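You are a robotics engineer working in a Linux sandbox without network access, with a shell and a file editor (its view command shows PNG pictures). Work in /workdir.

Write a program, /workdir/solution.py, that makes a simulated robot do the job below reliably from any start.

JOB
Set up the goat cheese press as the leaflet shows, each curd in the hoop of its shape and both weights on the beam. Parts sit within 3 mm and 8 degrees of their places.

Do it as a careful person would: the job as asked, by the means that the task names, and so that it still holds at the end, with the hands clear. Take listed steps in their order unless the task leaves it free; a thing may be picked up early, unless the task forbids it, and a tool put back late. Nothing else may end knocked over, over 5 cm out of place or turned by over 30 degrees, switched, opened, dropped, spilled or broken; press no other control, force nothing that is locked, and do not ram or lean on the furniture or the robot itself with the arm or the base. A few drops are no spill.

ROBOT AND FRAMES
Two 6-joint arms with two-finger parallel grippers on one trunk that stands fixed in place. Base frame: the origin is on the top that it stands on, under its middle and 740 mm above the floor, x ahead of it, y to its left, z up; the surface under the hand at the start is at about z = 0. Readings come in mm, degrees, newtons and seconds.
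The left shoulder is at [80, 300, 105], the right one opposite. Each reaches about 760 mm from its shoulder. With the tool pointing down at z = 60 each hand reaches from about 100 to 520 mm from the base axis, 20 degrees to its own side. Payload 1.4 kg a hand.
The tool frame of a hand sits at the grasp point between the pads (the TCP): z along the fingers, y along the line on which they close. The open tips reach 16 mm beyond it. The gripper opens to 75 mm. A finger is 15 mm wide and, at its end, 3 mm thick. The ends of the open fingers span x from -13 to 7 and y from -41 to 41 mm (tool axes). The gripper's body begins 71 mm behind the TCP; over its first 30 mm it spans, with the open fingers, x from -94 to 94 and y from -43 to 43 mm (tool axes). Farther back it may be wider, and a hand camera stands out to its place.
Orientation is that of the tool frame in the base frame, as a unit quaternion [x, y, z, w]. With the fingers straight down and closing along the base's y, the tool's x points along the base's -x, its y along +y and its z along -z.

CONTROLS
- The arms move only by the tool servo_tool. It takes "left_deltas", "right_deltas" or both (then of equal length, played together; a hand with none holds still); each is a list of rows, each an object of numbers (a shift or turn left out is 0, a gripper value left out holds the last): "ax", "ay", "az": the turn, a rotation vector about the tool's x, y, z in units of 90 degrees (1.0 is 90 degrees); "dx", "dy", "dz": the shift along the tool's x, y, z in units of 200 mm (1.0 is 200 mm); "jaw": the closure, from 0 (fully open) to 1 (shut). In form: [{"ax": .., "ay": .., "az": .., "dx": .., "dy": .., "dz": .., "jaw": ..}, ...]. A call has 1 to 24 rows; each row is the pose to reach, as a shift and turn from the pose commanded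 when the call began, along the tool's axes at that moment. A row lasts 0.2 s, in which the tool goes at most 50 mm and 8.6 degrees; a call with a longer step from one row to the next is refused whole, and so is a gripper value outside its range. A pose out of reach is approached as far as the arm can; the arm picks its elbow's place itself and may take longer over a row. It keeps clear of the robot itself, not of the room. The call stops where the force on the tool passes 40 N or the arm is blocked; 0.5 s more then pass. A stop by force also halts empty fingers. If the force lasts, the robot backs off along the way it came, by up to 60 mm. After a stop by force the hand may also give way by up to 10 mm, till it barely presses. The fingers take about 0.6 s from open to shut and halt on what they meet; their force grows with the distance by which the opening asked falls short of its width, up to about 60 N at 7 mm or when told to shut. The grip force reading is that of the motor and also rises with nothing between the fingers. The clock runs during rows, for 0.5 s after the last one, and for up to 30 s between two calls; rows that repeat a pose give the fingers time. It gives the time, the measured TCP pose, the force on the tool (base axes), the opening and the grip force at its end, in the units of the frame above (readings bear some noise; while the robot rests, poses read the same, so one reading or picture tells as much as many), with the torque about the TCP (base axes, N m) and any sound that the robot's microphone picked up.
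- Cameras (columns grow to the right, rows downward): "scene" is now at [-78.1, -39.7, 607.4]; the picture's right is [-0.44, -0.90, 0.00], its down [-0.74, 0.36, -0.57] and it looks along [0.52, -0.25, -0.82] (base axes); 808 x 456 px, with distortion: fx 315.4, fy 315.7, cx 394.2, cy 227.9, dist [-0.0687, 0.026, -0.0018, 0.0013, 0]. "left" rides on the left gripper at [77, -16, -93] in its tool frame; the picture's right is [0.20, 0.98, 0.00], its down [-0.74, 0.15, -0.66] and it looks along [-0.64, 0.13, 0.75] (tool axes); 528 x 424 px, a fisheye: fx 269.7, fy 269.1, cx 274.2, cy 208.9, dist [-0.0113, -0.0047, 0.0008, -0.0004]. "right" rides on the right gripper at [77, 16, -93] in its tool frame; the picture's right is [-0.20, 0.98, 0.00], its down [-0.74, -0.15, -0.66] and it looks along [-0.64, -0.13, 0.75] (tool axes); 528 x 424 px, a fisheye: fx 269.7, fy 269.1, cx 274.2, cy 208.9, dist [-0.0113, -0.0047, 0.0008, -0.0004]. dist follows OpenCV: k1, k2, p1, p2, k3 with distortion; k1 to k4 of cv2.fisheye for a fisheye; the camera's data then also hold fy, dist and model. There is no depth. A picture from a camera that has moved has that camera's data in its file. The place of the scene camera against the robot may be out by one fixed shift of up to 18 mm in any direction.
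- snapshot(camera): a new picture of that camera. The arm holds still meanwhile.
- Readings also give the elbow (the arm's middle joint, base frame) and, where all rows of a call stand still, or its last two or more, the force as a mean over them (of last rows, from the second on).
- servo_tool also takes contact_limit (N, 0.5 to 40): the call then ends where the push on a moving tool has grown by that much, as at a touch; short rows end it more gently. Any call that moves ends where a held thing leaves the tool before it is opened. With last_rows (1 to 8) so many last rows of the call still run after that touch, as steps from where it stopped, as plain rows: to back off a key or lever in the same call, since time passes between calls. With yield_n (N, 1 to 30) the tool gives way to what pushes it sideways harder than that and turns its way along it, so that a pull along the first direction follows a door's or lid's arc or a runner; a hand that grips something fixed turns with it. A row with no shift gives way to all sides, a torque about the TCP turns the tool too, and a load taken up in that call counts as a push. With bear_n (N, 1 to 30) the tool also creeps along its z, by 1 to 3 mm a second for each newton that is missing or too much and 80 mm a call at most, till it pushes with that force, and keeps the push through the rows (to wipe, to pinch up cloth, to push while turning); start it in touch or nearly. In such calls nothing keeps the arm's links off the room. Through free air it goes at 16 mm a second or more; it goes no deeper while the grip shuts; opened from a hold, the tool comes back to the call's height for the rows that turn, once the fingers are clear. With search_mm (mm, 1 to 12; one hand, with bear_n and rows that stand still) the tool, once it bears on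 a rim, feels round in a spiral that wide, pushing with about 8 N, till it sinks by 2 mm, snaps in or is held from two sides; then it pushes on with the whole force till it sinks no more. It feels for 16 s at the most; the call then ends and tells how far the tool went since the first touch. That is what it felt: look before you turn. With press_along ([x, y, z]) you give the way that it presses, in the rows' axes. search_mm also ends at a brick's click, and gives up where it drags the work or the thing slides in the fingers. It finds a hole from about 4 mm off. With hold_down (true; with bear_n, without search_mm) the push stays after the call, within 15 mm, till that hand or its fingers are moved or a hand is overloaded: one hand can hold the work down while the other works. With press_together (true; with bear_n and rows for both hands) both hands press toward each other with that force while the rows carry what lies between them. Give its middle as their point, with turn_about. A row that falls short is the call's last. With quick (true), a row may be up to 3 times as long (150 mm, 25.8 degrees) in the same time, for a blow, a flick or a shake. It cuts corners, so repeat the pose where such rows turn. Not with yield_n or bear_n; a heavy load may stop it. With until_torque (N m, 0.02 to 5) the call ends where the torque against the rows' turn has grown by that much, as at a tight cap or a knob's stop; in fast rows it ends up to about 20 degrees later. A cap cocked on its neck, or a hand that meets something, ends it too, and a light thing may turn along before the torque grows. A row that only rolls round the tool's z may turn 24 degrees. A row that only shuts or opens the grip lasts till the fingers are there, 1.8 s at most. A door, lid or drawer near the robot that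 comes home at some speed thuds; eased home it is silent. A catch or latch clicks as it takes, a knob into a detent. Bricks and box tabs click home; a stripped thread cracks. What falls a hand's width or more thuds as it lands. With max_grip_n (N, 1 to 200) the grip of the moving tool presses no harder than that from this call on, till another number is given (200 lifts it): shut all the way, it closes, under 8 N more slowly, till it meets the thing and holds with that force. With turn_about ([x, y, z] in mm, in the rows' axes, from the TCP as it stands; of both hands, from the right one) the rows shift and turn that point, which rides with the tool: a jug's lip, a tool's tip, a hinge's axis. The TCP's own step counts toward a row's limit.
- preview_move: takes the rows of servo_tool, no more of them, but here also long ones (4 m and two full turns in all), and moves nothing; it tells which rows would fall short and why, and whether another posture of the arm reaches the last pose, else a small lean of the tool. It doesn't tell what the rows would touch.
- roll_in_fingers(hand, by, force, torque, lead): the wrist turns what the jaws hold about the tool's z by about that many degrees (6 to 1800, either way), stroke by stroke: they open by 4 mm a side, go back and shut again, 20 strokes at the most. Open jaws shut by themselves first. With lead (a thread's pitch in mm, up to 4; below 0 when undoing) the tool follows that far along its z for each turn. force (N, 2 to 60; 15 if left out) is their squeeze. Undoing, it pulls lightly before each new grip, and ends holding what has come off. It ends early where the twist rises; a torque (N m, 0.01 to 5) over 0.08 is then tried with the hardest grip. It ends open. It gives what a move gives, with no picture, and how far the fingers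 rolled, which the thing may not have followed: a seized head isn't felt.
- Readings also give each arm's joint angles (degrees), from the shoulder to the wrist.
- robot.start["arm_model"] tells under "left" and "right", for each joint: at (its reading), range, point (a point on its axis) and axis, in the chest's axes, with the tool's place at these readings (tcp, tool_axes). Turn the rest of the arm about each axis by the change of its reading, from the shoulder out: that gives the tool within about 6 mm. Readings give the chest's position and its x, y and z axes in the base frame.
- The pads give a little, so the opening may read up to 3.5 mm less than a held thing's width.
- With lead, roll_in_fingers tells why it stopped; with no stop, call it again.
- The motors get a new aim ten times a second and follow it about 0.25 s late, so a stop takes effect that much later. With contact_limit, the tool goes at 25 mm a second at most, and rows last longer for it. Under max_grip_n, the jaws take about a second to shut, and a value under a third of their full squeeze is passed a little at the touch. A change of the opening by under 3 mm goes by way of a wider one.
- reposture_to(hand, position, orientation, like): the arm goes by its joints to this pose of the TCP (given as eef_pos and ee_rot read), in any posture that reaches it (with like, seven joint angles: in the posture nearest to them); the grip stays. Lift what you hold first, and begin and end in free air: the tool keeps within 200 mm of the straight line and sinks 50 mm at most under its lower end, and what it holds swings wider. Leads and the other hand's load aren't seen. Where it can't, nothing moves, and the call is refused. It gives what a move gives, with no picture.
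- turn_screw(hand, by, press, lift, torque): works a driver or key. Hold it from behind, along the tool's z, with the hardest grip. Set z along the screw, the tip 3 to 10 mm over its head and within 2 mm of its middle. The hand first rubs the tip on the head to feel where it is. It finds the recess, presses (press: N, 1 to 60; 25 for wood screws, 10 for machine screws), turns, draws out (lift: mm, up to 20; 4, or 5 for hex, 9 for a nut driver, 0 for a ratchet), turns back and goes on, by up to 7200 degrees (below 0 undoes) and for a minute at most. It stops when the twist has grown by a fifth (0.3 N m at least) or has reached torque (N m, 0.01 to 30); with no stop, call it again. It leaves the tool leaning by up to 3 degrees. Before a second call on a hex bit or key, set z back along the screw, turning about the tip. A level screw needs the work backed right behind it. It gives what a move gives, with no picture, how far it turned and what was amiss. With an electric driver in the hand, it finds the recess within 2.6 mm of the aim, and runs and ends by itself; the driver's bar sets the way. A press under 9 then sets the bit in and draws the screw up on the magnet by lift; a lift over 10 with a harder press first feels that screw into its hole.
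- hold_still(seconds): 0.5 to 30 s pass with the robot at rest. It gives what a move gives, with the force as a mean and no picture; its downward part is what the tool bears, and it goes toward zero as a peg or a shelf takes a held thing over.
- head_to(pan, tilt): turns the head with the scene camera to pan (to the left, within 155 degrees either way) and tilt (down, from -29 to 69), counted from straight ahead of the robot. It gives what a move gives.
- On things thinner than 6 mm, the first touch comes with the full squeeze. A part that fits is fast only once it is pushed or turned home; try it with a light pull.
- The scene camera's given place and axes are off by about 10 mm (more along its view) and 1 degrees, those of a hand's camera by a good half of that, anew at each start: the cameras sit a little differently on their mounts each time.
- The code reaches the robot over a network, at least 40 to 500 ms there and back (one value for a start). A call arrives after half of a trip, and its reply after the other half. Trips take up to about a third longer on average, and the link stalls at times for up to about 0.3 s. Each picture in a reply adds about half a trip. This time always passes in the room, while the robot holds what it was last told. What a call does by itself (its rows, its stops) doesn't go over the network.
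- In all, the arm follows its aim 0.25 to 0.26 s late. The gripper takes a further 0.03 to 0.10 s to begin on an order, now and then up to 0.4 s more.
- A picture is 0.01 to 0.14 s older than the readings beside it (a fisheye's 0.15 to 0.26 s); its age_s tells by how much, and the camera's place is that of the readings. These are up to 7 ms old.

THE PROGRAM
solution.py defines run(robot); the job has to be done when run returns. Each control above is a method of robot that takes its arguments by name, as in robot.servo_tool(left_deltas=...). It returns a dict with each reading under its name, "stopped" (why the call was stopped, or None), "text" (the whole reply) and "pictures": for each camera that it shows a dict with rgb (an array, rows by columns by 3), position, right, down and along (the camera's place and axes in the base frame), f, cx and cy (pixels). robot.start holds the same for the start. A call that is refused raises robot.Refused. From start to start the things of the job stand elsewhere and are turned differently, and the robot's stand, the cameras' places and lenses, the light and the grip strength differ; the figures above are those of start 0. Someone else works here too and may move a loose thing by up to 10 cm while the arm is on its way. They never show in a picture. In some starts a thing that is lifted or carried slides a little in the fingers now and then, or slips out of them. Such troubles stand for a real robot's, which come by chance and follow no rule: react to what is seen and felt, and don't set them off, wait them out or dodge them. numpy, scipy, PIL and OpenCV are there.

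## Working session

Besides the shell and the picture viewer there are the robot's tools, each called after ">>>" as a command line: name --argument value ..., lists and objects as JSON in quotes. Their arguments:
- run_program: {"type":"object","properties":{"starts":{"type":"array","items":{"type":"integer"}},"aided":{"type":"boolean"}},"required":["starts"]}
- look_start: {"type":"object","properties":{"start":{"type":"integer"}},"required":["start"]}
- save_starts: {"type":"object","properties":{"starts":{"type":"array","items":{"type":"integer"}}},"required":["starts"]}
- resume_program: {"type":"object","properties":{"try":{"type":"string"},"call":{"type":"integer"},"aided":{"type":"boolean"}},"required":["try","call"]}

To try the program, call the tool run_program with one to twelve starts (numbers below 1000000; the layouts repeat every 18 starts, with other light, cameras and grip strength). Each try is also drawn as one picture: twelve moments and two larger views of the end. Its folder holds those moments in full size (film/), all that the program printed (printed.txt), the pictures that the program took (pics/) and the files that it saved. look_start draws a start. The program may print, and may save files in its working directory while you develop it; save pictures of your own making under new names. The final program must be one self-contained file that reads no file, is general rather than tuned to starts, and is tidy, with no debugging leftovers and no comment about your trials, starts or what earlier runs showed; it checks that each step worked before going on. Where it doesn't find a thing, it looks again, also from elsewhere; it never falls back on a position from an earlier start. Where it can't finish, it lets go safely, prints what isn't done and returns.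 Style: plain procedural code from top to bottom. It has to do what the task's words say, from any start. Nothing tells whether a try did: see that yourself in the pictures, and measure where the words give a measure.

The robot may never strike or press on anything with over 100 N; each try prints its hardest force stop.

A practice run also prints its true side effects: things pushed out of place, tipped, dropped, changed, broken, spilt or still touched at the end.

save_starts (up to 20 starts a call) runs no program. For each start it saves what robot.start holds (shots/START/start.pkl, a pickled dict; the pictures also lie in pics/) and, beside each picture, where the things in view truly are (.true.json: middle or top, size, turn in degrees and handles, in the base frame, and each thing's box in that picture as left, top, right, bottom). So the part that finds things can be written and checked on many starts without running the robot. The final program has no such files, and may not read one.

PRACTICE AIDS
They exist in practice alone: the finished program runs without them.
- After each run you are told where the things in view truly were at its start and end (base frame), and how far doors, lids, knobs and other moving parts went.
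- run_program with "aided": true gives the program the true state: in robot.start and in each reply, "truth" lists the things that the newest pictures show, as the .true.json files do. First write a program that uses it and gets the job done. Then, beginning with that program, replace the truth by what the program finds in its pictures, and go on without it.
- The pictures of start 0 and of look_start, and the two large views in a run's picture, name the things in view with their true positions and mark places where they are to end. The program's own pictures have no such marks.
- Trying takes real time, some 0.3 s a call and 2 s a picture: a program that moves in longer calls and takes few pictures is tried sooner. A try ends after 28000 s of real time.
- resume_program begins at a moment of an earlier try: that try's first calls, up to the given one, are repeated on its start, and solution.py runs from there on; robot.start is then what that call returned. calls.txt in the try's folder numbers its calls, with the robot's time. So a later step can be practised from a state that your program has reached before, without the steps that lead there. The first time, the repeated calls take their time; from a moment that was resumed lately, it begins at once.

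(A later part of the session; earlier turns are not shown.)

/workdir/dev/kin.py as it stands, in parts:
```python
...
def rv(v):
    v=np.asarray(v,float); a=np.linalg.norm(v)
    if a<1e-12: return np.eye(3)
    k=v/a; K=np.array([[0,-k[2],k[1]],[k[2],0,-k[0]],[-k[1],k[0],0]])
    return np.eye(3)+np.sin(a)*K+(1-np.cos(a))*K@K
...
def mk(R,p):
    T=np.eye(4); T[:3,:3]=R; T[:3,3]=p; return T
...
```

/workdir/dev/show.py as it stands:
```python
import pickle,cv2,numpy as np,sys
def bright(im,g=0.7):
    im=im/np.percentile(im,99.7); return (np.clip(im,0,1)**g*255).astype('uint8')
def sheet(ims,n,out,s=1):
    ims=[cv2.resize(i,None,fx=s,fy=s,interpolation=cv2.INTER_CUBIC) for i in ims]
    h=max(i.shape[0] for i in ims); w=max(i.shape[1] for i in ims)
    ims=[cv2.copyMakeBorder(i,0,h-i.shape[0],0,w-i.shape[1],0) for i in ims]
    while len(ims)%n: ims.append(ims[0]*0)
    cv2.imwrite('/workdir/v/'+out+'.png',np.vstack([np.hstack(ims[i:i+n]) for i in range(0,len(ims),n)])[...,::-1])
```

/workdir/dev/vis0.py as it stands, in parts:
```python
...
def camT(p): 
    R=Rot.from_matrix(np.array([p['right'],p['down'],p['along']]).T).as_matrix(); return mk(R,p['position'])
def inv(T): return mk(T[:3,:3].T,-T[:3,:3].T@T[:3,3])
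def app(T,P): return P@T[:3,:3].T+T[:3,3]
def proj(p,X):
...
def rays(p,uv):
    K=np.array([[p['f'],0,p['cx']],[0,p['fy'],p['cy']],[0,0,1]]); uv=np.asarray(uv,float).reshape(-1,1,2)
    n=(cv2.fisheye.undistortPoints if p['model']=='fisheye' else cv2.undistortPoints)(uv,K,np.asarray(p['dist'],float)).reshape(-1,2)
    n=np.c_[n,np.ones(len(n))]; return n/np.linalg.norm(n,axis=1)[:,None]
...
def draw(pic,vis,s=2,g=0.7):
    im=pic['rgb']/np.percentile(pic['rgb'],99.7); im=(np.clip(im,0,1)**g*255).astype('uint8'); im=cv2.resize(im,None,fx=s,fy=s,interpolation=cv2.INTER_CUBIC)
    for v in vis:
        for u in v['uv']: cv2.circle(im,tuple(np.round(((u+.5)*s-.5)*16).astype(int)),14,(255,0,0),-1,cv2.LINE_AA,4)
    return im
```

>>> run_program --starts '[1,2,3]' --aided true

```text
start 1: the program ran to its end; ended at 239 s after 131 calls; force stops 0; side effects: none; picture: runs/005_start1/film.png
truly, at the start (base frame, mm): cheese press base middle [279.0, -271.0, 76.0], turned -85.0 degrees; whey tray middle [450.0, -101.0, 8.0], turned -87.0 degrees; round drain plate middle [257.0, -45.0, 8.0], turned -85.0 degrees; round cheese hoop middle [255.0, -622.0, 25.0], turned -103.0 degrees; round curd middle [437.0, -707.0, 23.0], turned -77.0 degrees; round follower middle [263.0, 81.0, 20.0], turned -96.0 degrees; oval drain plate middle [161.0, -508.0, 8.0], turned -79.0 degrees; oval cheese hoop middle [187.0, 33.0, 25.0], turned -88.0 degrees; oval curd middle [522.0, -698.0, 23.0], turned -93.0 degrees; oval follower middle [334.0, -601.0, 20.0], turned -99.0 degrees; square drain plate middle [340.0, -38.0, 8.0], turned -90.0 degrees; square cheese hoop middle [311.0, -522.0, 25.0], turned -82.0 degrees; square curd middle [353.0, -717.0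, 23.0], turned -80.0 degrees; square follower middle [271.0, 173.0, 20.0], turned -118.0 degrees; press beam middle [439.0, -421.0, 20.0], turned -92.0 degrees; iron weight middle [444.0, 95.0, 16.0], turned -56.0 degrees
truly, at the end (base frame, mm): cheese press base middle [279.0, -271.0, 76.0], turned -85.0 degrees; whey tray middle [450.0, -101.0, 8.0], turned -87.0 degrees; round drain plate middle [257.0, -45.0, 8.0], turned -85.0 degrees; round cheese hoop middle [255.0, -622.0, 25.0], turned -103.0 degrees; round curd middle [437.0, -707.0, 23.0], turned -77.0 degrees; round follower middle [263.0, 81.0, 20.0], turned -96.0 degrees; oval drain plate middle [161.0, -508.0, 8.0], turned -79.0 degrees; oval cheese hoop middle [187.0, 33.0, 25.0], turned -88.0 degrees; oval curd middle [522.0, -698.0, 23.0], turned -93.0 degrees; oval follower middle [334.0, -601.0, 20.0], turned -99.0 degrees; square drain plate middle [340.0, -38.0, 8.0], turned -90.0 degrees; square cheese hoop middle [311.0, -522.0, 25.0], turned -82.0 degrees; square curd middle [353.0, -717.0, 23.0], turned -80.0 degrees; square follower middle [271.0, 173.0, 20.0], turned -118.0 degrees; press beam middle [439.0, -421.0, 20.0], turned -92.0 degrees; iron weight middle [444.0, 95.0, 16.0], turned -56.0 degrees
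dx 1 [[0.6, 0.4, -0.2], [1.6, 0.0, -0.8], [0.7, 0.1, 0.0], [0.6, -0.2, -0.3], [1.3, 0.1, 0.4], [1.7, 0.4, -1.2]]
dx -1 [[-0.1, 0.2, 0.1], [-1.2, -0.7, 0.1], [-0.5, -0.1, 0.0], [-0.9, 0.8, 0.3], [-1.4, -0.5, -0.1], [-1.1, 0.8, -0.7]]
dy 1 [[-0.2, 0.5, 0.2], [-0.4, 0.8, 0.6], [0.3, 1.1, -0.3], [0.1, 0.9, 0.1], [-0.0, 1.2, 0.0], [-0.6, 1.0, 0.2]]
dy -1 [[0.3, -0.7, 0.2], [-0.3, -1.3, -0.1], [0.0, -1.6, 0.1], [0.5, -0.6, 0.1], [-0.1, -0.8, 0.0], [-0.2, -0.7, 0.0]]
dz 1 [[0.7, 0.4, 1.1], [-0.4, -0.6, 0.3], [0.1, -0.8, 1.3], [0.4, 0.2, 1.0], [-0.0, -0.1, 0.0], [-0.4, 0.4, 1.2]]
dz -1 [[-0.0, 0.1, -0.1], [-1.0, -0.3, -0.7], [0.5, 0.4, -0.8], [-0.2, 0.1, -1.6], [0.0, 0.0, 0.0], [0.8, -0.2, -1.6]]

start 2: the program ran to its end; ended at 249 s after 131 calls; force stops 0; side effects: none; picture: runs/005_start2/film.png
truly, at the start (base frame, mm): cheese press base middle [317.0, -296.0, 76.0], turned -90.0 degrees; whey tray middle [455.0, -119.0, 8.0], turned -93.0 degrees; round drain plate middle [159.0, -110.0, 8.0], turned -97.0 degrees; round cheese hoop middle [199.0, -617.0, 25.0], turned -51.0 degrees; round follower middle [265.0, 51.0, 20.0], turned -90.0 degrees; oval drain plate middle [187.0, -435.0, 8.0], turned -78.0 degrees; oval cheese hoop middle [176.0, 62.0, 25.0], turned -108.0 degrees; oval curd middle [497.0, -751.0, 23.0], turned -111.0 degrees; oval follower middle [325.0, -608.0, 20.0], turned -82.0 degrees; square drain plate middle [337.0, -60.0, 8.0], turned -91.0 degrees; square cheese hoop middle [330.0, -511.0, 25.0], turned -76.0 degrees; square follower middle [369.0, 117.0, 20.0], turned -88.0 degrees; press beam middle [443.0, -437.0, 20.0], turned -84.0 degrees; iron weight middle [467.0, 111.0, 16.0], turned -104.0 degrees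; iron weight middle [560.0, -409.0, 16.0], turned -114.0 degrees; curd board middle [414.0, -734.0, 4.0], turned -102.0 degrees
truly, at the end (base frame, mm): cheese press base middle [317.0, -296.0, 76.0], turned -90.0 degrees; whey tray middle [455.0, -119.0, 8.0], turned -93.0 degrees; round drain plate middle [159.0, -110.0, 8.0], turned -97.0 degrees; round cheese hoop middle [199.0, -617.0, 25.0], turned -51.0 degrees; round curd middle [414.0, -734.0, 23.0], turned -95.0 degrees; round follower middle [265.0, 51.0, 20.0], turned -90.0 degrees; oval drain plate middle [187.0, -435.0, 8.0], turned -78.0 degrees; oval cheese hoop middle [176.0, 62.0, 25.0], turned -108.0 degrees; oval curd middle [497.0, -751.0, 23.0], turned -111.0 degrees; oval follower middle [325.0, -608.0, 20.0], turned -82.0 degrees; square drain plate middle [337.0, -60.0, 8.0], turned -91.0 degrees; square cheese hoop middle [330.0, -511.0, 25.0], turned -76.0 degrees; square curd middle [331.0, -717.0, 23.0], turned -98.0 degrees; square follower middle [369.0, 117.0, 20.0], turned -88.0 degrees; press beam middle [443.0, -437.0, 20.0], turned -84.0 degrees; iron weight middle [467.0, 111.0, 16.0], turned -104.0 degrees
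dx 1 [[0.7, 0.6, -0.2], [1.0, -0.5, -0.7], [1.0, 0.4, 0.2], [0.9, 0.5, 0.2], [1.3, -0.5, -0.6], [0.9, 0.2, 0.1]]
dx -1 [[-0.6, -0.1, 0.1], [-1.1, 0.2, -0.1], [-1.7, 0.1, -0.6], [-1.3, 0.3, 0.2], [-1.2, -0.2, 0.2], [-1.1, -0.6, -0.1]]
dy 1 [[0.1, 1.0, -0.1], [0.3, 1.0, 0.1], [-0.3, 1.2, -0.3], [-0.6, 1.2, 0.1], [0.1, 1.5, 0.4], [0.3, 0.5, -0.0]]
dy -1 [[0.1, 0.0, 0.4], [-0.1, -1.2, -0.4], [0.0, -1.9, 0.3], [0.0, -0.1, -0.0], [0.5, -1.9, -0.0], [0.2, -0.5, 0.1]]
dz 1 [[0.2, 0.2, 0.5], [0.1, -0.4, 0.9], [-0.4, -0.4, 0.4], [0.3, -0.2, 1.8], [-0.3, -0.2, 0.7], [0.1, 0.4, 1.3]]
dz -1 [[0.1, -0.1, -0.1], [-0.5, -0.1, -1.5], [-0.2, -0.1, -0.5], [-0.5, 0.1, -1.7], [0.9, 0.3, -0.4], [-0.5, -0.1, -1.0]]

start 3: the program ran to its end; ended at 204 s after 131 calls; force stops 0; side effects: none; picture: runs/005_start3/film.png
truly, at the start (base frame, mm): cheese press base middle [308.0, -272.0, 76.0], turned -92.0 degrees; whey tray middle [456.0, -132.0, 8.0], turned -97.0 degrees; round drain plate middle [177.0, -150.0, 8.0], turned -58.0 degrees; round cheese hoop middle [183.0, -558.0, 25.0], turned -97.0 degrees; round curd middle [305.0, -734.0, 23.0], turned -75.0 degrees; round follower middle [346.0, 34.0, 20.0], turned -103.0 degrees; oval drain plate middle [163.0, -464.0, 8.0], turned -79.0 degrees; oval cheese hoop middle [231.0, 56.0, 25.0], turned -127.0 degrees; oval curd middle [389.0, -722.0, 23.0], turned -91.0 degrees; oval follower middle [256.0, -590.0, 20.0], turned -103.0 degrees; square drain plate middle [347.0, -53.0, 8.0], turned -82.0 degrees; square cheese hoop middle [341.0, -501.0, 25.0], turned -70.0 degrees; square curd middle [221.0, -745.0, 23.0], turned -78.0 degrees; square follower middle [355.0, 154.0, 20.0], turned -106.0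 degrees; press beam middle [453.0, -485.0, 20.0], turned -81.0 degrees; iron weight middle [441.0, 96.0, 16.0], turned -72.0 degrees
truly, at the end (base frame, mm): cheese press base middle [308.0, -272.0, 76.0], turned -92.0 degrees; whey tray middle [456.0, -132.0, 8.0], turned -97.0 degrees; round drain plate middle [177.0, -150.0, 8.0], turned -58.0 degrees; round cheese hoop middle [183.0, -558.0, 25.0], turned -97.0 degrees; round curd middle [305.0, -734.0, 23.0], turned -75.0 degrees; round follower middle [346.0, 34.0, 20.0], turned -103.0 degrees; oval drain plate middle [163.0, -464.0, 8.0], turned -79.0 degrees; oval cheese hoop middle [231.0, 56.0, 25.0], turned -127.0 degrees; oval curd middle [389.0, -722.0, 23.0], turned -91.0 degrees; oval follower middle [256.0, -590.0, 20.0], turned -103.0 degrees; square drain plate middle [347.0, -53.0, 8.0], turned -82.0 degrees; square cheese hoop middle [341.0, -501.0, 25.0], turned -70.0 degrees; square curd middle [221.0, -745.0, 23.0], turned -78.0 degrees; square follower middle [355.0, 154.0, 20.0], turned -106.0 degrees; press beam middle [453.0, -485.0, 20.0], turned -81.0 degrees; iron weight middle [441.0, 96.0, 16.0], turned -72.0 degrees
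dx 1 [[0.4, -0.0, -0.5], [0.9, 0.2, 0.2], [1.5, -0.5, 0.2], [0.5, 0.6, -0.9], [1.0, -0.7, 0.1], [0.7, 0.4, -0.2]]
dx -1 [[0.0, -0.0, 0.0], [-0.9, 0.4, 0.1], [-0.5, -0.4, 0.0], [-1.0, 0.0, 0.2], [-0.9, 0.2, 0.3], [-1.7, 0.0, -0.1]]
dy 1 [[0.2, 0.7, 0.3], [-0.0, 0.7, -0.3], [-0.3, 1.2, -0.1], [0.2, 0.7, 0.4], [-0.5, 2.1, -0.3], [-0.5, 0.7, 0.1]]
dy -1 [[-0.0, -0.6, -0.2], [-0.1, -1.3, -0.1], [0.1, -0.6, 0.2], [-0.3, -1.0, -0.2], [0.1, -1.0, 0.2], [-0.2, -1.4, 0.0]]
dz 1 [[0.4, 0.2, 0.7], [0.5, 0.0, 0.8], [0.5, -0.2, 1.2], [-0.5, -0.2, 0.5], [0.3, 0.0, 0.7], [-0.2, -0.5, 1.1]]
dz -1 [[0.3, 0.6, -0.1], [-0.3, -0.2, -0.7], [-0.3, -0.0, -0.5], [-0.6, -0.3, -1.7], [0.5, 0.2, -0.3], [-0.6, 0.2, -1.5]]
```

```bash
cd /workdir; ls runs; ls -la --time-style=full-iso runs/*/log.pkl runs/*/solution.py
```

```text
002_start1
003_start0
004_start0
005_start1
005_start2
005_start3
-rw-r--r-- 1 agent agent     1302 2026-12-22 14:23:49.172018240 +0000 runs/003_start0/solution.py
-rw-r--r-- 1 agent agent 19149041 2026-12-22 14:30:05.819708925 +0000 runs/004_start0/log.pkl
-rw-r--r-- 1 agent agent     1577 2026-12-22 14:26:12.995308404 +0000 runs/004_start0/solution.py
-rw-r--r-- 1 agent agent 30507982 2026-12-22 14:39:18.327684113 +0000 runs/005_start1/log.pkl
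-rw-r--r-- 1 agent agent     1361 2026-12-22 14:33:02.216990516 +0000 runs/005_start1/solution.py
-rw-r--r-- 1 agent agent 30505296 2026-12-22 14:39:19.391684065 +0000 runs/005_start2/log.pkl
-rw-r--r-- 1 agent agent     1361 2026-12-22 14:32:57.807698978 +0000 runs/005_start2/solution.py
-rw-r--r-- 1 agent agent 30508122 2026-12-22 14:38:32.287686180 +0000 runs/005_start3/log.pkl
-rw-r--r-- 1 agent agent     1361 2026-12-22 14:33:00.773186257 +0000 runs/005_start3/solution.py
```

```bash
cd /workdir/dev
python3 -c "
from show import *
L=pickle.load(open('../runs/005_start1/log.pkl','rb'))
print([e['read']['right_opening'] for e in L[:6]])
def grid(im,x0,y0,s):
    im=cv2.resize(im,None,fx=s,fy=s,interpolation=cv2.INTER_CUBIC)
    for x in range(0,600,20):
        X=int((x-x0+.5)*s)
        if 0<X<im.shape[1]: cv2.line(im,(X,0),(X,im.shape[0]),(0,160,255),1) if x%100==0 else cv2.line(im,(X,0),(X,8),(255,0,0),1); cv2.putText(im,str(x),(X-10,20),0,.35,(255,0,0))
    for y in range(0,600,20):
        Y=int((y-y0+.5)*s)
        if 0<Y<im.shape[0]: cv2.line(im,(0,Y),(im.shape[1],Y),(0,160,255),1) if y%100==0 else cv2.line(im,(0,Y),(8,Y),(255,0,0),1); cv2.putText(im,str(y),(10,Y+4),0,.35,(255,0,0))
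    return im
sheet([grid(bright(L[i]['pics']['right']['rgb'],.5)[140:400,90:490],90,140,2) for i in (0,1,3,4)],2,'a')
"
```

```text
[75.1, 56.1, 37.9, 18.9, 0.0, 74.8]
```

View /workdir/v/a.png

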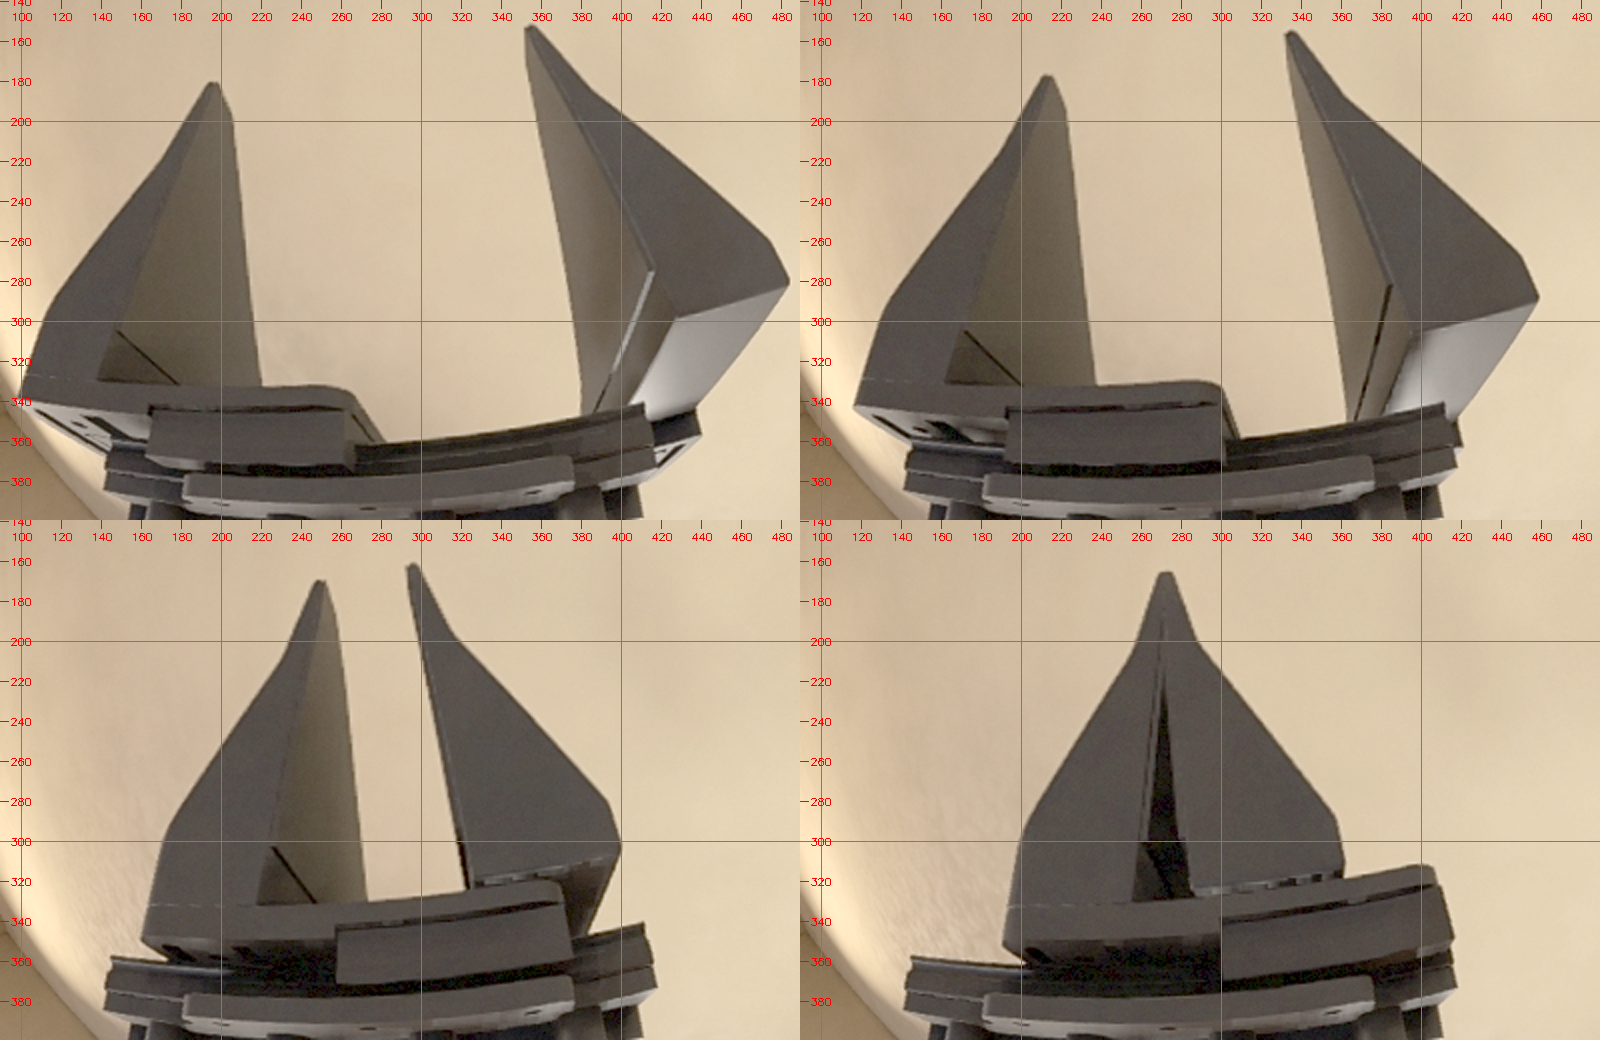

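```bash
cd /workdir/dev; cat > tri.py <<'E'
from vis0 import *; import pickle
from scipy.optimize import least_squares
L=pickle.load(open('../runs/005_start1/log.pkl','rb'))
p=L[0]['pics']['right']; r=L[0]['read']
X=inv(mk(Rot.from_quat(r['right_ee_rot']).as_matrix(),r['right_eef_pos']))@camT(p); print(X.round(4))
op=[75.1,56.1,18.9,0]
V={'Ltip':(-1,[(194,181),(211,177.5),(248,170),(269,166)]),'Ltipin':(-1,[(199,181),(216,177.5),(252,170)]),'Lfar':(-1,[(205.5,195),(222.5,194),(258,188)]),
'Lknee':(-1,[(170,220),(190,216),(232,208),(255,204)]),'Lsh':(-1,[(115,290),(133,290),(174,291),(202,290)]),'Lroot':(-1,[(100,341),(116,343),(160,350),(190,352)]),
'Linroot':(-1,[(138,329),(161,331),(218,333)]),'Lbend':(-1,[(147,305),(169,305),(225,303),(259,301)]),
'Rtip':(1,[(356,152),(335,155.5),(296,161),(274,165)]),'Rknee':(1,[(386,185),(360,187),(313,195),(288,201)]),'Rsh':(1,[(474,259),(450,268),(393,281),(357,290)]),'Rc':(1,[(484,281),(458,289),(400,304),(361,314)]),'Rbend':(1,[(416,274),(385,282),(319,297)])}
for k,(s,uv) in V.items():
    f=lambda v:(proj(p,app(inv(X),np.array([[v[0],s*(v[1]+o/2),v[2]] for o in op[:len(uv)]])))-uv).ravel()
    o=least_squares(f,[0,0,-20.]); print(k,o.x.round(1),np.abs(o.fun).max().round(1))
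def onplane(uv,y):
    d=rays(p,uv)@X[:3,:3].T; return (X[:3,3]+d*((y-X[1,3])/d[:,1])[:,None]).round(1)
print(onplane([(199,181),(205.5,195),(209,240),(214,290),(220,332),(147,305),(175,240),(190,200)],-37.5))
print(onplane([(352,154),(352,168),(362,220),(380,330),(416,274),(385,210)],37.5))
E
python3 tri.py
```

```text
[[-2.03200e-01 -7.39100e-01 -6.42200e-01  7.71910e+01]
 [ 9.79100e-01 -1.53600e-01 -1.33100e-01  1.57959e+01]
 [-3.00000e-04 -6.55800e-01  7.54900e-01 -9.32840e+01]
 [ 0.00000e+00  0.00000e+00  0.00000e+00  1.00000e+00]]
Ltip [13.8 -0.  11.5] 0.6
Ltipin [10.4 -0.5 16.2] 0.4
Lfar [ 1.3 -1.2 14.4] 1.5
Lknee [ 13.6   4.8 -14.5] 1.2
Lsh [ 12.   21.2 -49.4] 1.5
Lroot [ 10.5  22.5 -70.2] 1.5
Linroot [ 12.4   3.9 -64.8] 0.8
Lbend [ 14.2   1.7 -56.5] 1.1
Rtip [14.   2.9 11.4] 0.9
Rknee [ 14.2   7.9 -15.2] 1.4
Rsh [ 14.1  25.4 -56.5] 2.1
Rc [ 13.9  25.3 -63.8] 2.3
Rbend [ 13.1   5.3 -55.9] 2.9
[[  9.7 -37.5  17.1]
 [  0.1 -37.5  17.4]
 [-14.7 -37.5  -1.7]
 [-30.1 -37.5 -22.4]
 [-44.  -37.5 -40. ]
 [ 15.7 -37.5 -57.4]
 [ 11.7 -37.5 -25.6]
 [ 11.1 -37.5  -0. ]]
[[ 16.4  37.5   6.3]
 [  8.2  37.5   7.7]
 [ -7.   37.5 -10.9]
 [-29.   37.5 -53.6]
 [ 25.9  37.5 -62.8]
 [ 22.9  37.5 -37.7]]
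```

```bash
cd /workdir/dev; cat > fing.py <<'E'
from vis0 import *; import pickle; from show import *
from scipy.optimize import least_squares
from scipy.ndimage import map_coordinates
V0=np.array([[8,2.,14],[8,6,-15],[8,23,-52],[8,24,-66],[7,0,15],[-3,0,15],[-40,0,-40.]]) # tipouter knee shoulder corner tipinner tipfar farroot
SEG=[(0,1,.2,.85,8),(1,2,.1,.85,14),(2,3,.3,.8,3),(0,4,.4,.6,1),(4,5,.25,.8,3),(5,6,.05,.8,16)]
def pts(V,o):
    P=[];T=[];k=[]
    for s in(-1,1):
        W=V*[1,s,1]+[0,s*o/2,0]
        for a,b,u0,u1,n in SEG:
            u=np.linspace(u0,u1,n) if n>1 else np.array([.5]); P.append(W[a]+np.outer(u,W[b]-W[a])); T.append(np.tile((W[b]-W[a])*s*(1 if b<4 else -1),(n,1)))
            k+=[(a<3 and b<4) or (a==0) or (o>50 or (s<0 and o>12 ))]*n
    return np.vstack(P),np.vstack(T),np.array(k)
D=[]
for si,f in enumerate(['005_start1','005_start2','005_start3']):
    for e in pickle.load(open(f'../runs/{f}/log.pkl','rb'))[:6]: D.append((si,e['pics']['right'],e['read']))
for i in [0]+list(range(4,18)):
    s=pickle.load(open(f'../shots/{i}/start.pkl','rb')); D.append((D[-1][0]+1,s['pictures']['right'],s))
NS=D[-1][0]+1
X0=mk(Rot.from_matrix(np.array([[-0.2035,0.979,0],[-0.739,-0.1536,-0.6558],[-0.642,-0.1335,0.755]]).T).as_matrix(),[77.1,15.8,-93.2])
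def cam(m): return mk(rv(m[3:]/100)@X0[:3,:3],X0[:3,3]+m[:3])
def uvn(p,X,V,o):
    P,T,k=pts(V,o); uv=proj(p,app(inv(X),P)); t=proj(p,app(inv(X),P+T*.001))-uv; t/=np.linalg.norm(t,axis=1)[:,None]
    return uv,np.c_[t[:,1],-t[:,0]],k
G_=[cv2.GaussianBlur(p['rgb'].astype('f4').mean(2),(0,0),.7) for _,p,_ in D]
V=V0.copy(); m=np.zeros((NS,6))
def prof(g,uv,n,s):
    q=uv[:,None]+n[:,None]*s[None,:,None]; return map_coordinates(g,[q[...,1],q[...,0]],order=1)
# coarse
for si in range(NS):
    i=[k for k,d in enumerate(D) if d[0]==si][0]; _,p,r=D[i]; best=-1e9
    for sc in(-6,-3,0,3,6):
        uv,n,k=uvn(p,cam(np.r_[X0[:3,2]*sc,0,0,0]),V,r['right_opening'])
        for du in range(-20,21,2):
            for dv in range(-20,21,2):
                a=np.log(prof(G_[i],uv+[du,dv],n,np.array([-2.5,2.5]))+5); c=np.clip(a[:,1]-a[:,0],-.5,.5).sum()
                if c>best: best=c; m[si,:3]=X0[:3,2]*sc-(X0[:3,0]*du+X0[:3,1]*dv)*115/270
for it,rng in enumerate([8,6,5,4,3,3,2,2,2]):
    obs=[]
    for (si,p,r),g in zip(D,G_):
        uv,n,k=uvn(p,cam(m[si]),V,r['right_opening']); s=np.arange(-rng-.5,rng+.6,.25); a=prof(g,uv,n,s); d=a[:,4:]-a[:,:-4]; j=d.argmax(1)
        w=k*(d.max(1)>3)*(j>0)*(j<d.shape[1]-1); obs.append((uv+n*s[2:-2][j][:,None],n,w))
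    def res(x):
        V=x[:21].reshape(7,3); m=x[21:].reshape(-1,6); out=[]
        for (si,p,r),(q,n,w) in zip(D,obs):
            uv,n2,_=uvn(p,cam(m[si]),V,r['right_opening']); out.append(((uv-q)*n2).sum(1)*w)
        return np.concatenate(out+[(m/[4,4,4,1,1,1]).ravel()*.3,m.mean(0)*5,((V-V0)*.05).ravel(),V[4:,1]*5,(V[1:5,0]-V[0,0])*1])
    o=least_squares(res,np.r_[V.ravel(),m.ravel()],loss='soft_l1',f_scale=.5,max_nfev=4); V=o.x[:21].reshape(7,3); m=o.x[21:].reshape(-1,6)
    print(it,np.median(np.abs(o.fun[o.fun!=0])))
print(V.round(1)); print(m.round(1)); print(m.std(0))
ims=[]
for i in(0,2,4,18,19,20):
    si,p,r=D[i]; uv,n,k=uvn(p,cam(m[si]),V,r['right_opening']); ims.append(draw(p,[dict(uv=uv[k])],1.3)[170:480,110:650])
sheet(ims,3,'a')
E
time python3 fing.py
```

```text
0 1.500000000000005
1 1.500000000000002
2 1.4999999999999987
3 1.4999999999999902
4 1.2499999999999984
5 1.2499999999999984
6 0.999999999999984
7 0.999999999999984
8 0.999999999999984
[[  8.   2.  14.]
 [  8.   6. -15.]
 [  8.  23. -52.]
 [  8.  24. -66.]
 [  7.   0.  15.]
 [ -3.   0.  15.]
 [-40.   0. -40.]]
[[-4.9 -1.9 -0.5  0.   0.   0. ]
 [ 5.4  2.9  1.1  0.   0.   0. ]
 [ 1.1  1.1 -2.8  0.   0.   0. ]
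 [-4.9 -1.9 -4.5  0.   0.   0. ]
 [ 2.5  4.  -1.1  0.   0.   0. ]
 [ 3.   5.  -4.5  0.   0.   0. ]
 [ 1.2 -5.8  3.9  0.   0.   0. ]
 [ 1.6  5.5 -5.6  0.   0.   0. ]
 [ 1.6 -4.  -7.3  0.   0.   0. ]
 [-8.7  0.8 -3.3  0.   0.   0. ]
 [ 1.3  0.3  1.1  0.   0.   0. ]
 [ 4.8 -0.7 -4.   0.   0.   0. ]
 [-1.1 -1.1  2.8  0.   0.   0. ]
 [ 6.1  5.6 -1.7  0.   0.   0. ]
 [-9.8 -3.8 -1.1  0.   0.   0. ]
 [ 1.9 -2.2 -6.8  0.   0.   0. ]
 [ 6.4  1.3 -2.3  0.   0.   0. ]
 [ 2.8 -0.3 -5.6  0.   0.   0. ]]
[4.60318193 3.2676537  3.12675548 0.         0.         0.        ]
real	0m24.015s
user	0m24.717s
sys	0m0.563s
```

View /workdir/v/a.png

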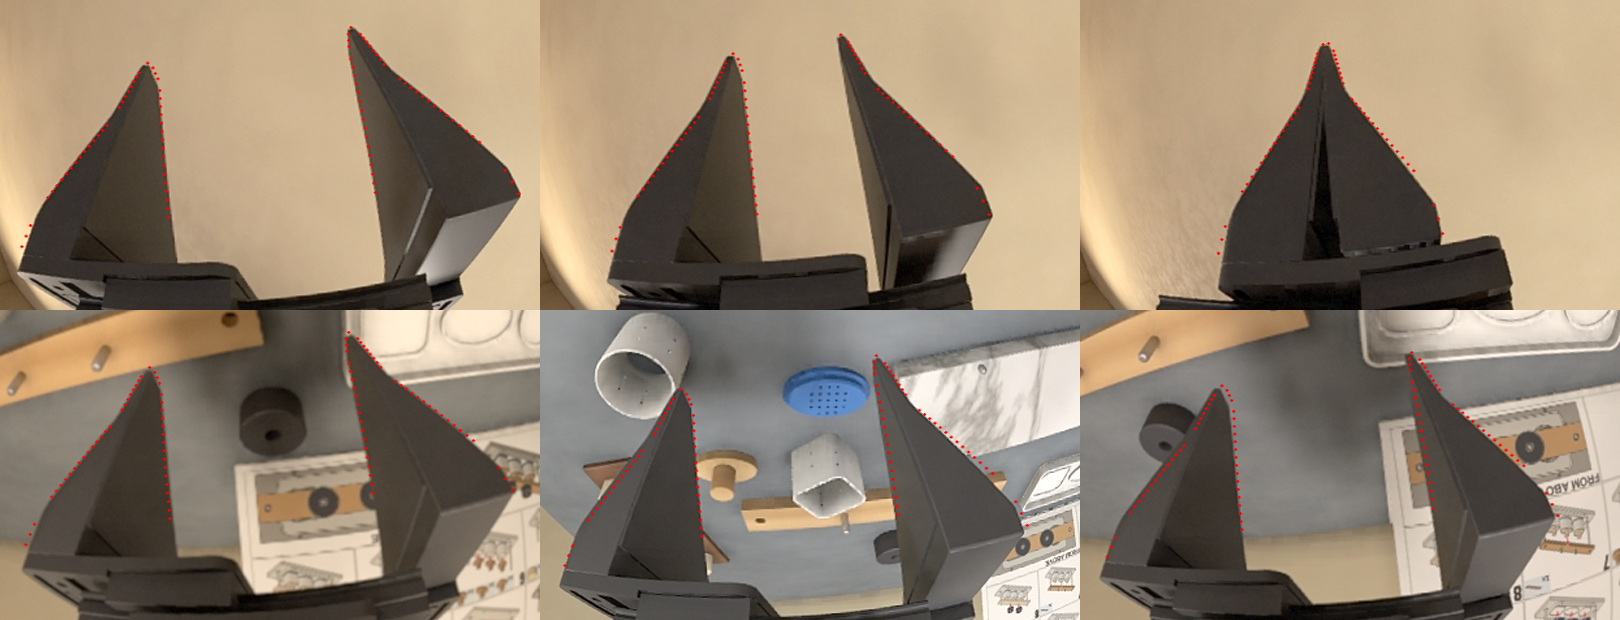

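```bash
cd /workdir/dev; python3 - <<'E'
s=open('fing.py').read()
s=s.replace("(2,3,.3,.8,3),","")
s=s.replace("""o=least_squares(res,np.r_[V.ravel(),m.ravel()],loss='soft_l1',f_scale=.5,max_nfev=4); V=o.x[:21].reshape(7,3); m=o.x[21:].reshape(-1,6)
    print(it,np.median(np.abs(o.fun[o.fun!=0])))""","""x=np.r_[V.ravel(),m.ravel()]; r0=res(x); Jm=np.array([(res(x+1e-3*e)-r0)/1e-3 for e in np.eye(len(x))]).T
    no=sum(len(o[2]) for o in obs); dx=0*x
    for _ in range(6):
        w=1/(1+((r0+Jm@dx)/(rng*.25))**2); w[no:]=1; dx=-np.linalg.solve(Jm.T@(Jm*w[:,None]),Jm.T@(w*r0))
    x=x+dx; V=x[:21].reshape(7,3); m=x[21:].reshape(-1,6); r0=r0[:no]; print(it,np.median(np.abs(r0[r0!=0])))""")
s=s.replace("V[4:,1]*5,","(V[4:,1]-V[4,1])*1,")
open('fing.py','w').write(s)
E
python3 fing.py
```

```text
0 1.5000000000000007
1 0.49999999999998923
2 0.4999999999999858
3 0.25000000000002515
4 0.2500000000000155
5 0.25000000000001016
6 0.25000000000000755
7 0.25000000000000755
8 0.250000000000006
[[  5.8   2.9  17.4]
 [  6.1   7.5  -9.9]
 [  6.1  24.8 -51.2]
 [  5.8  24.  -66. ]
 [  5.9   0.5  18.4]
 [ -5.8  -0.2  16.5]
 [-40.6   1.5 -21.5]]
[[ -6.   -1.3   3.1  -0.2  -0.3   0.3]
 [  2.3   4.7   7.7   0.7  -0.1   0.6]
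 [ -0.5   0.9   2.5   0.2  -0.4  -0.6]
 [ -5.9  -1.4  -1.6   0.1   0.6   0.1]
 [  3.6   3.6   2.8   0.6  -1.7  -2.2]
 [  1.5   7.2  -1.    0.2   0.    0.2]
 [  0.1  -7.5   7.1  -0.7  -0.1  -0.9]
 [  1.8   5.4  -7.4  -1.2   0.3  -0.7]
 [  3.   -3.8 -10.9  -0.7  -0.1  -0.1]
 [ -8.8   1.3   1.    0.9  -0.3  -0.6]
 [  0.4  -1.1   2.6  -1.    0.   -0.8]
 [  5.9  -2.3  -6.6  -0.6   0.4  -0.6]
 [ -3.   -0.5   6.3  -0.5   0.3   0.3]
 [  7.3   7.   -2.   -0.4  -0.3  -0.3]
 [-12.3  -4.3   9.2   0.5   0.   -0.8]
 [  1.4  -2.4  -2.1  -0.2  -0.2  -0.3]
 [  6.    1.8  -2.7  -0.7   1.    0.1]
 [  3.2  -0.4  -7.8   0.1   0.9  -0.5]]
[5.14389289 3.89782148 5.58346096 0.5948329  0.57293326 0.62561124]
```

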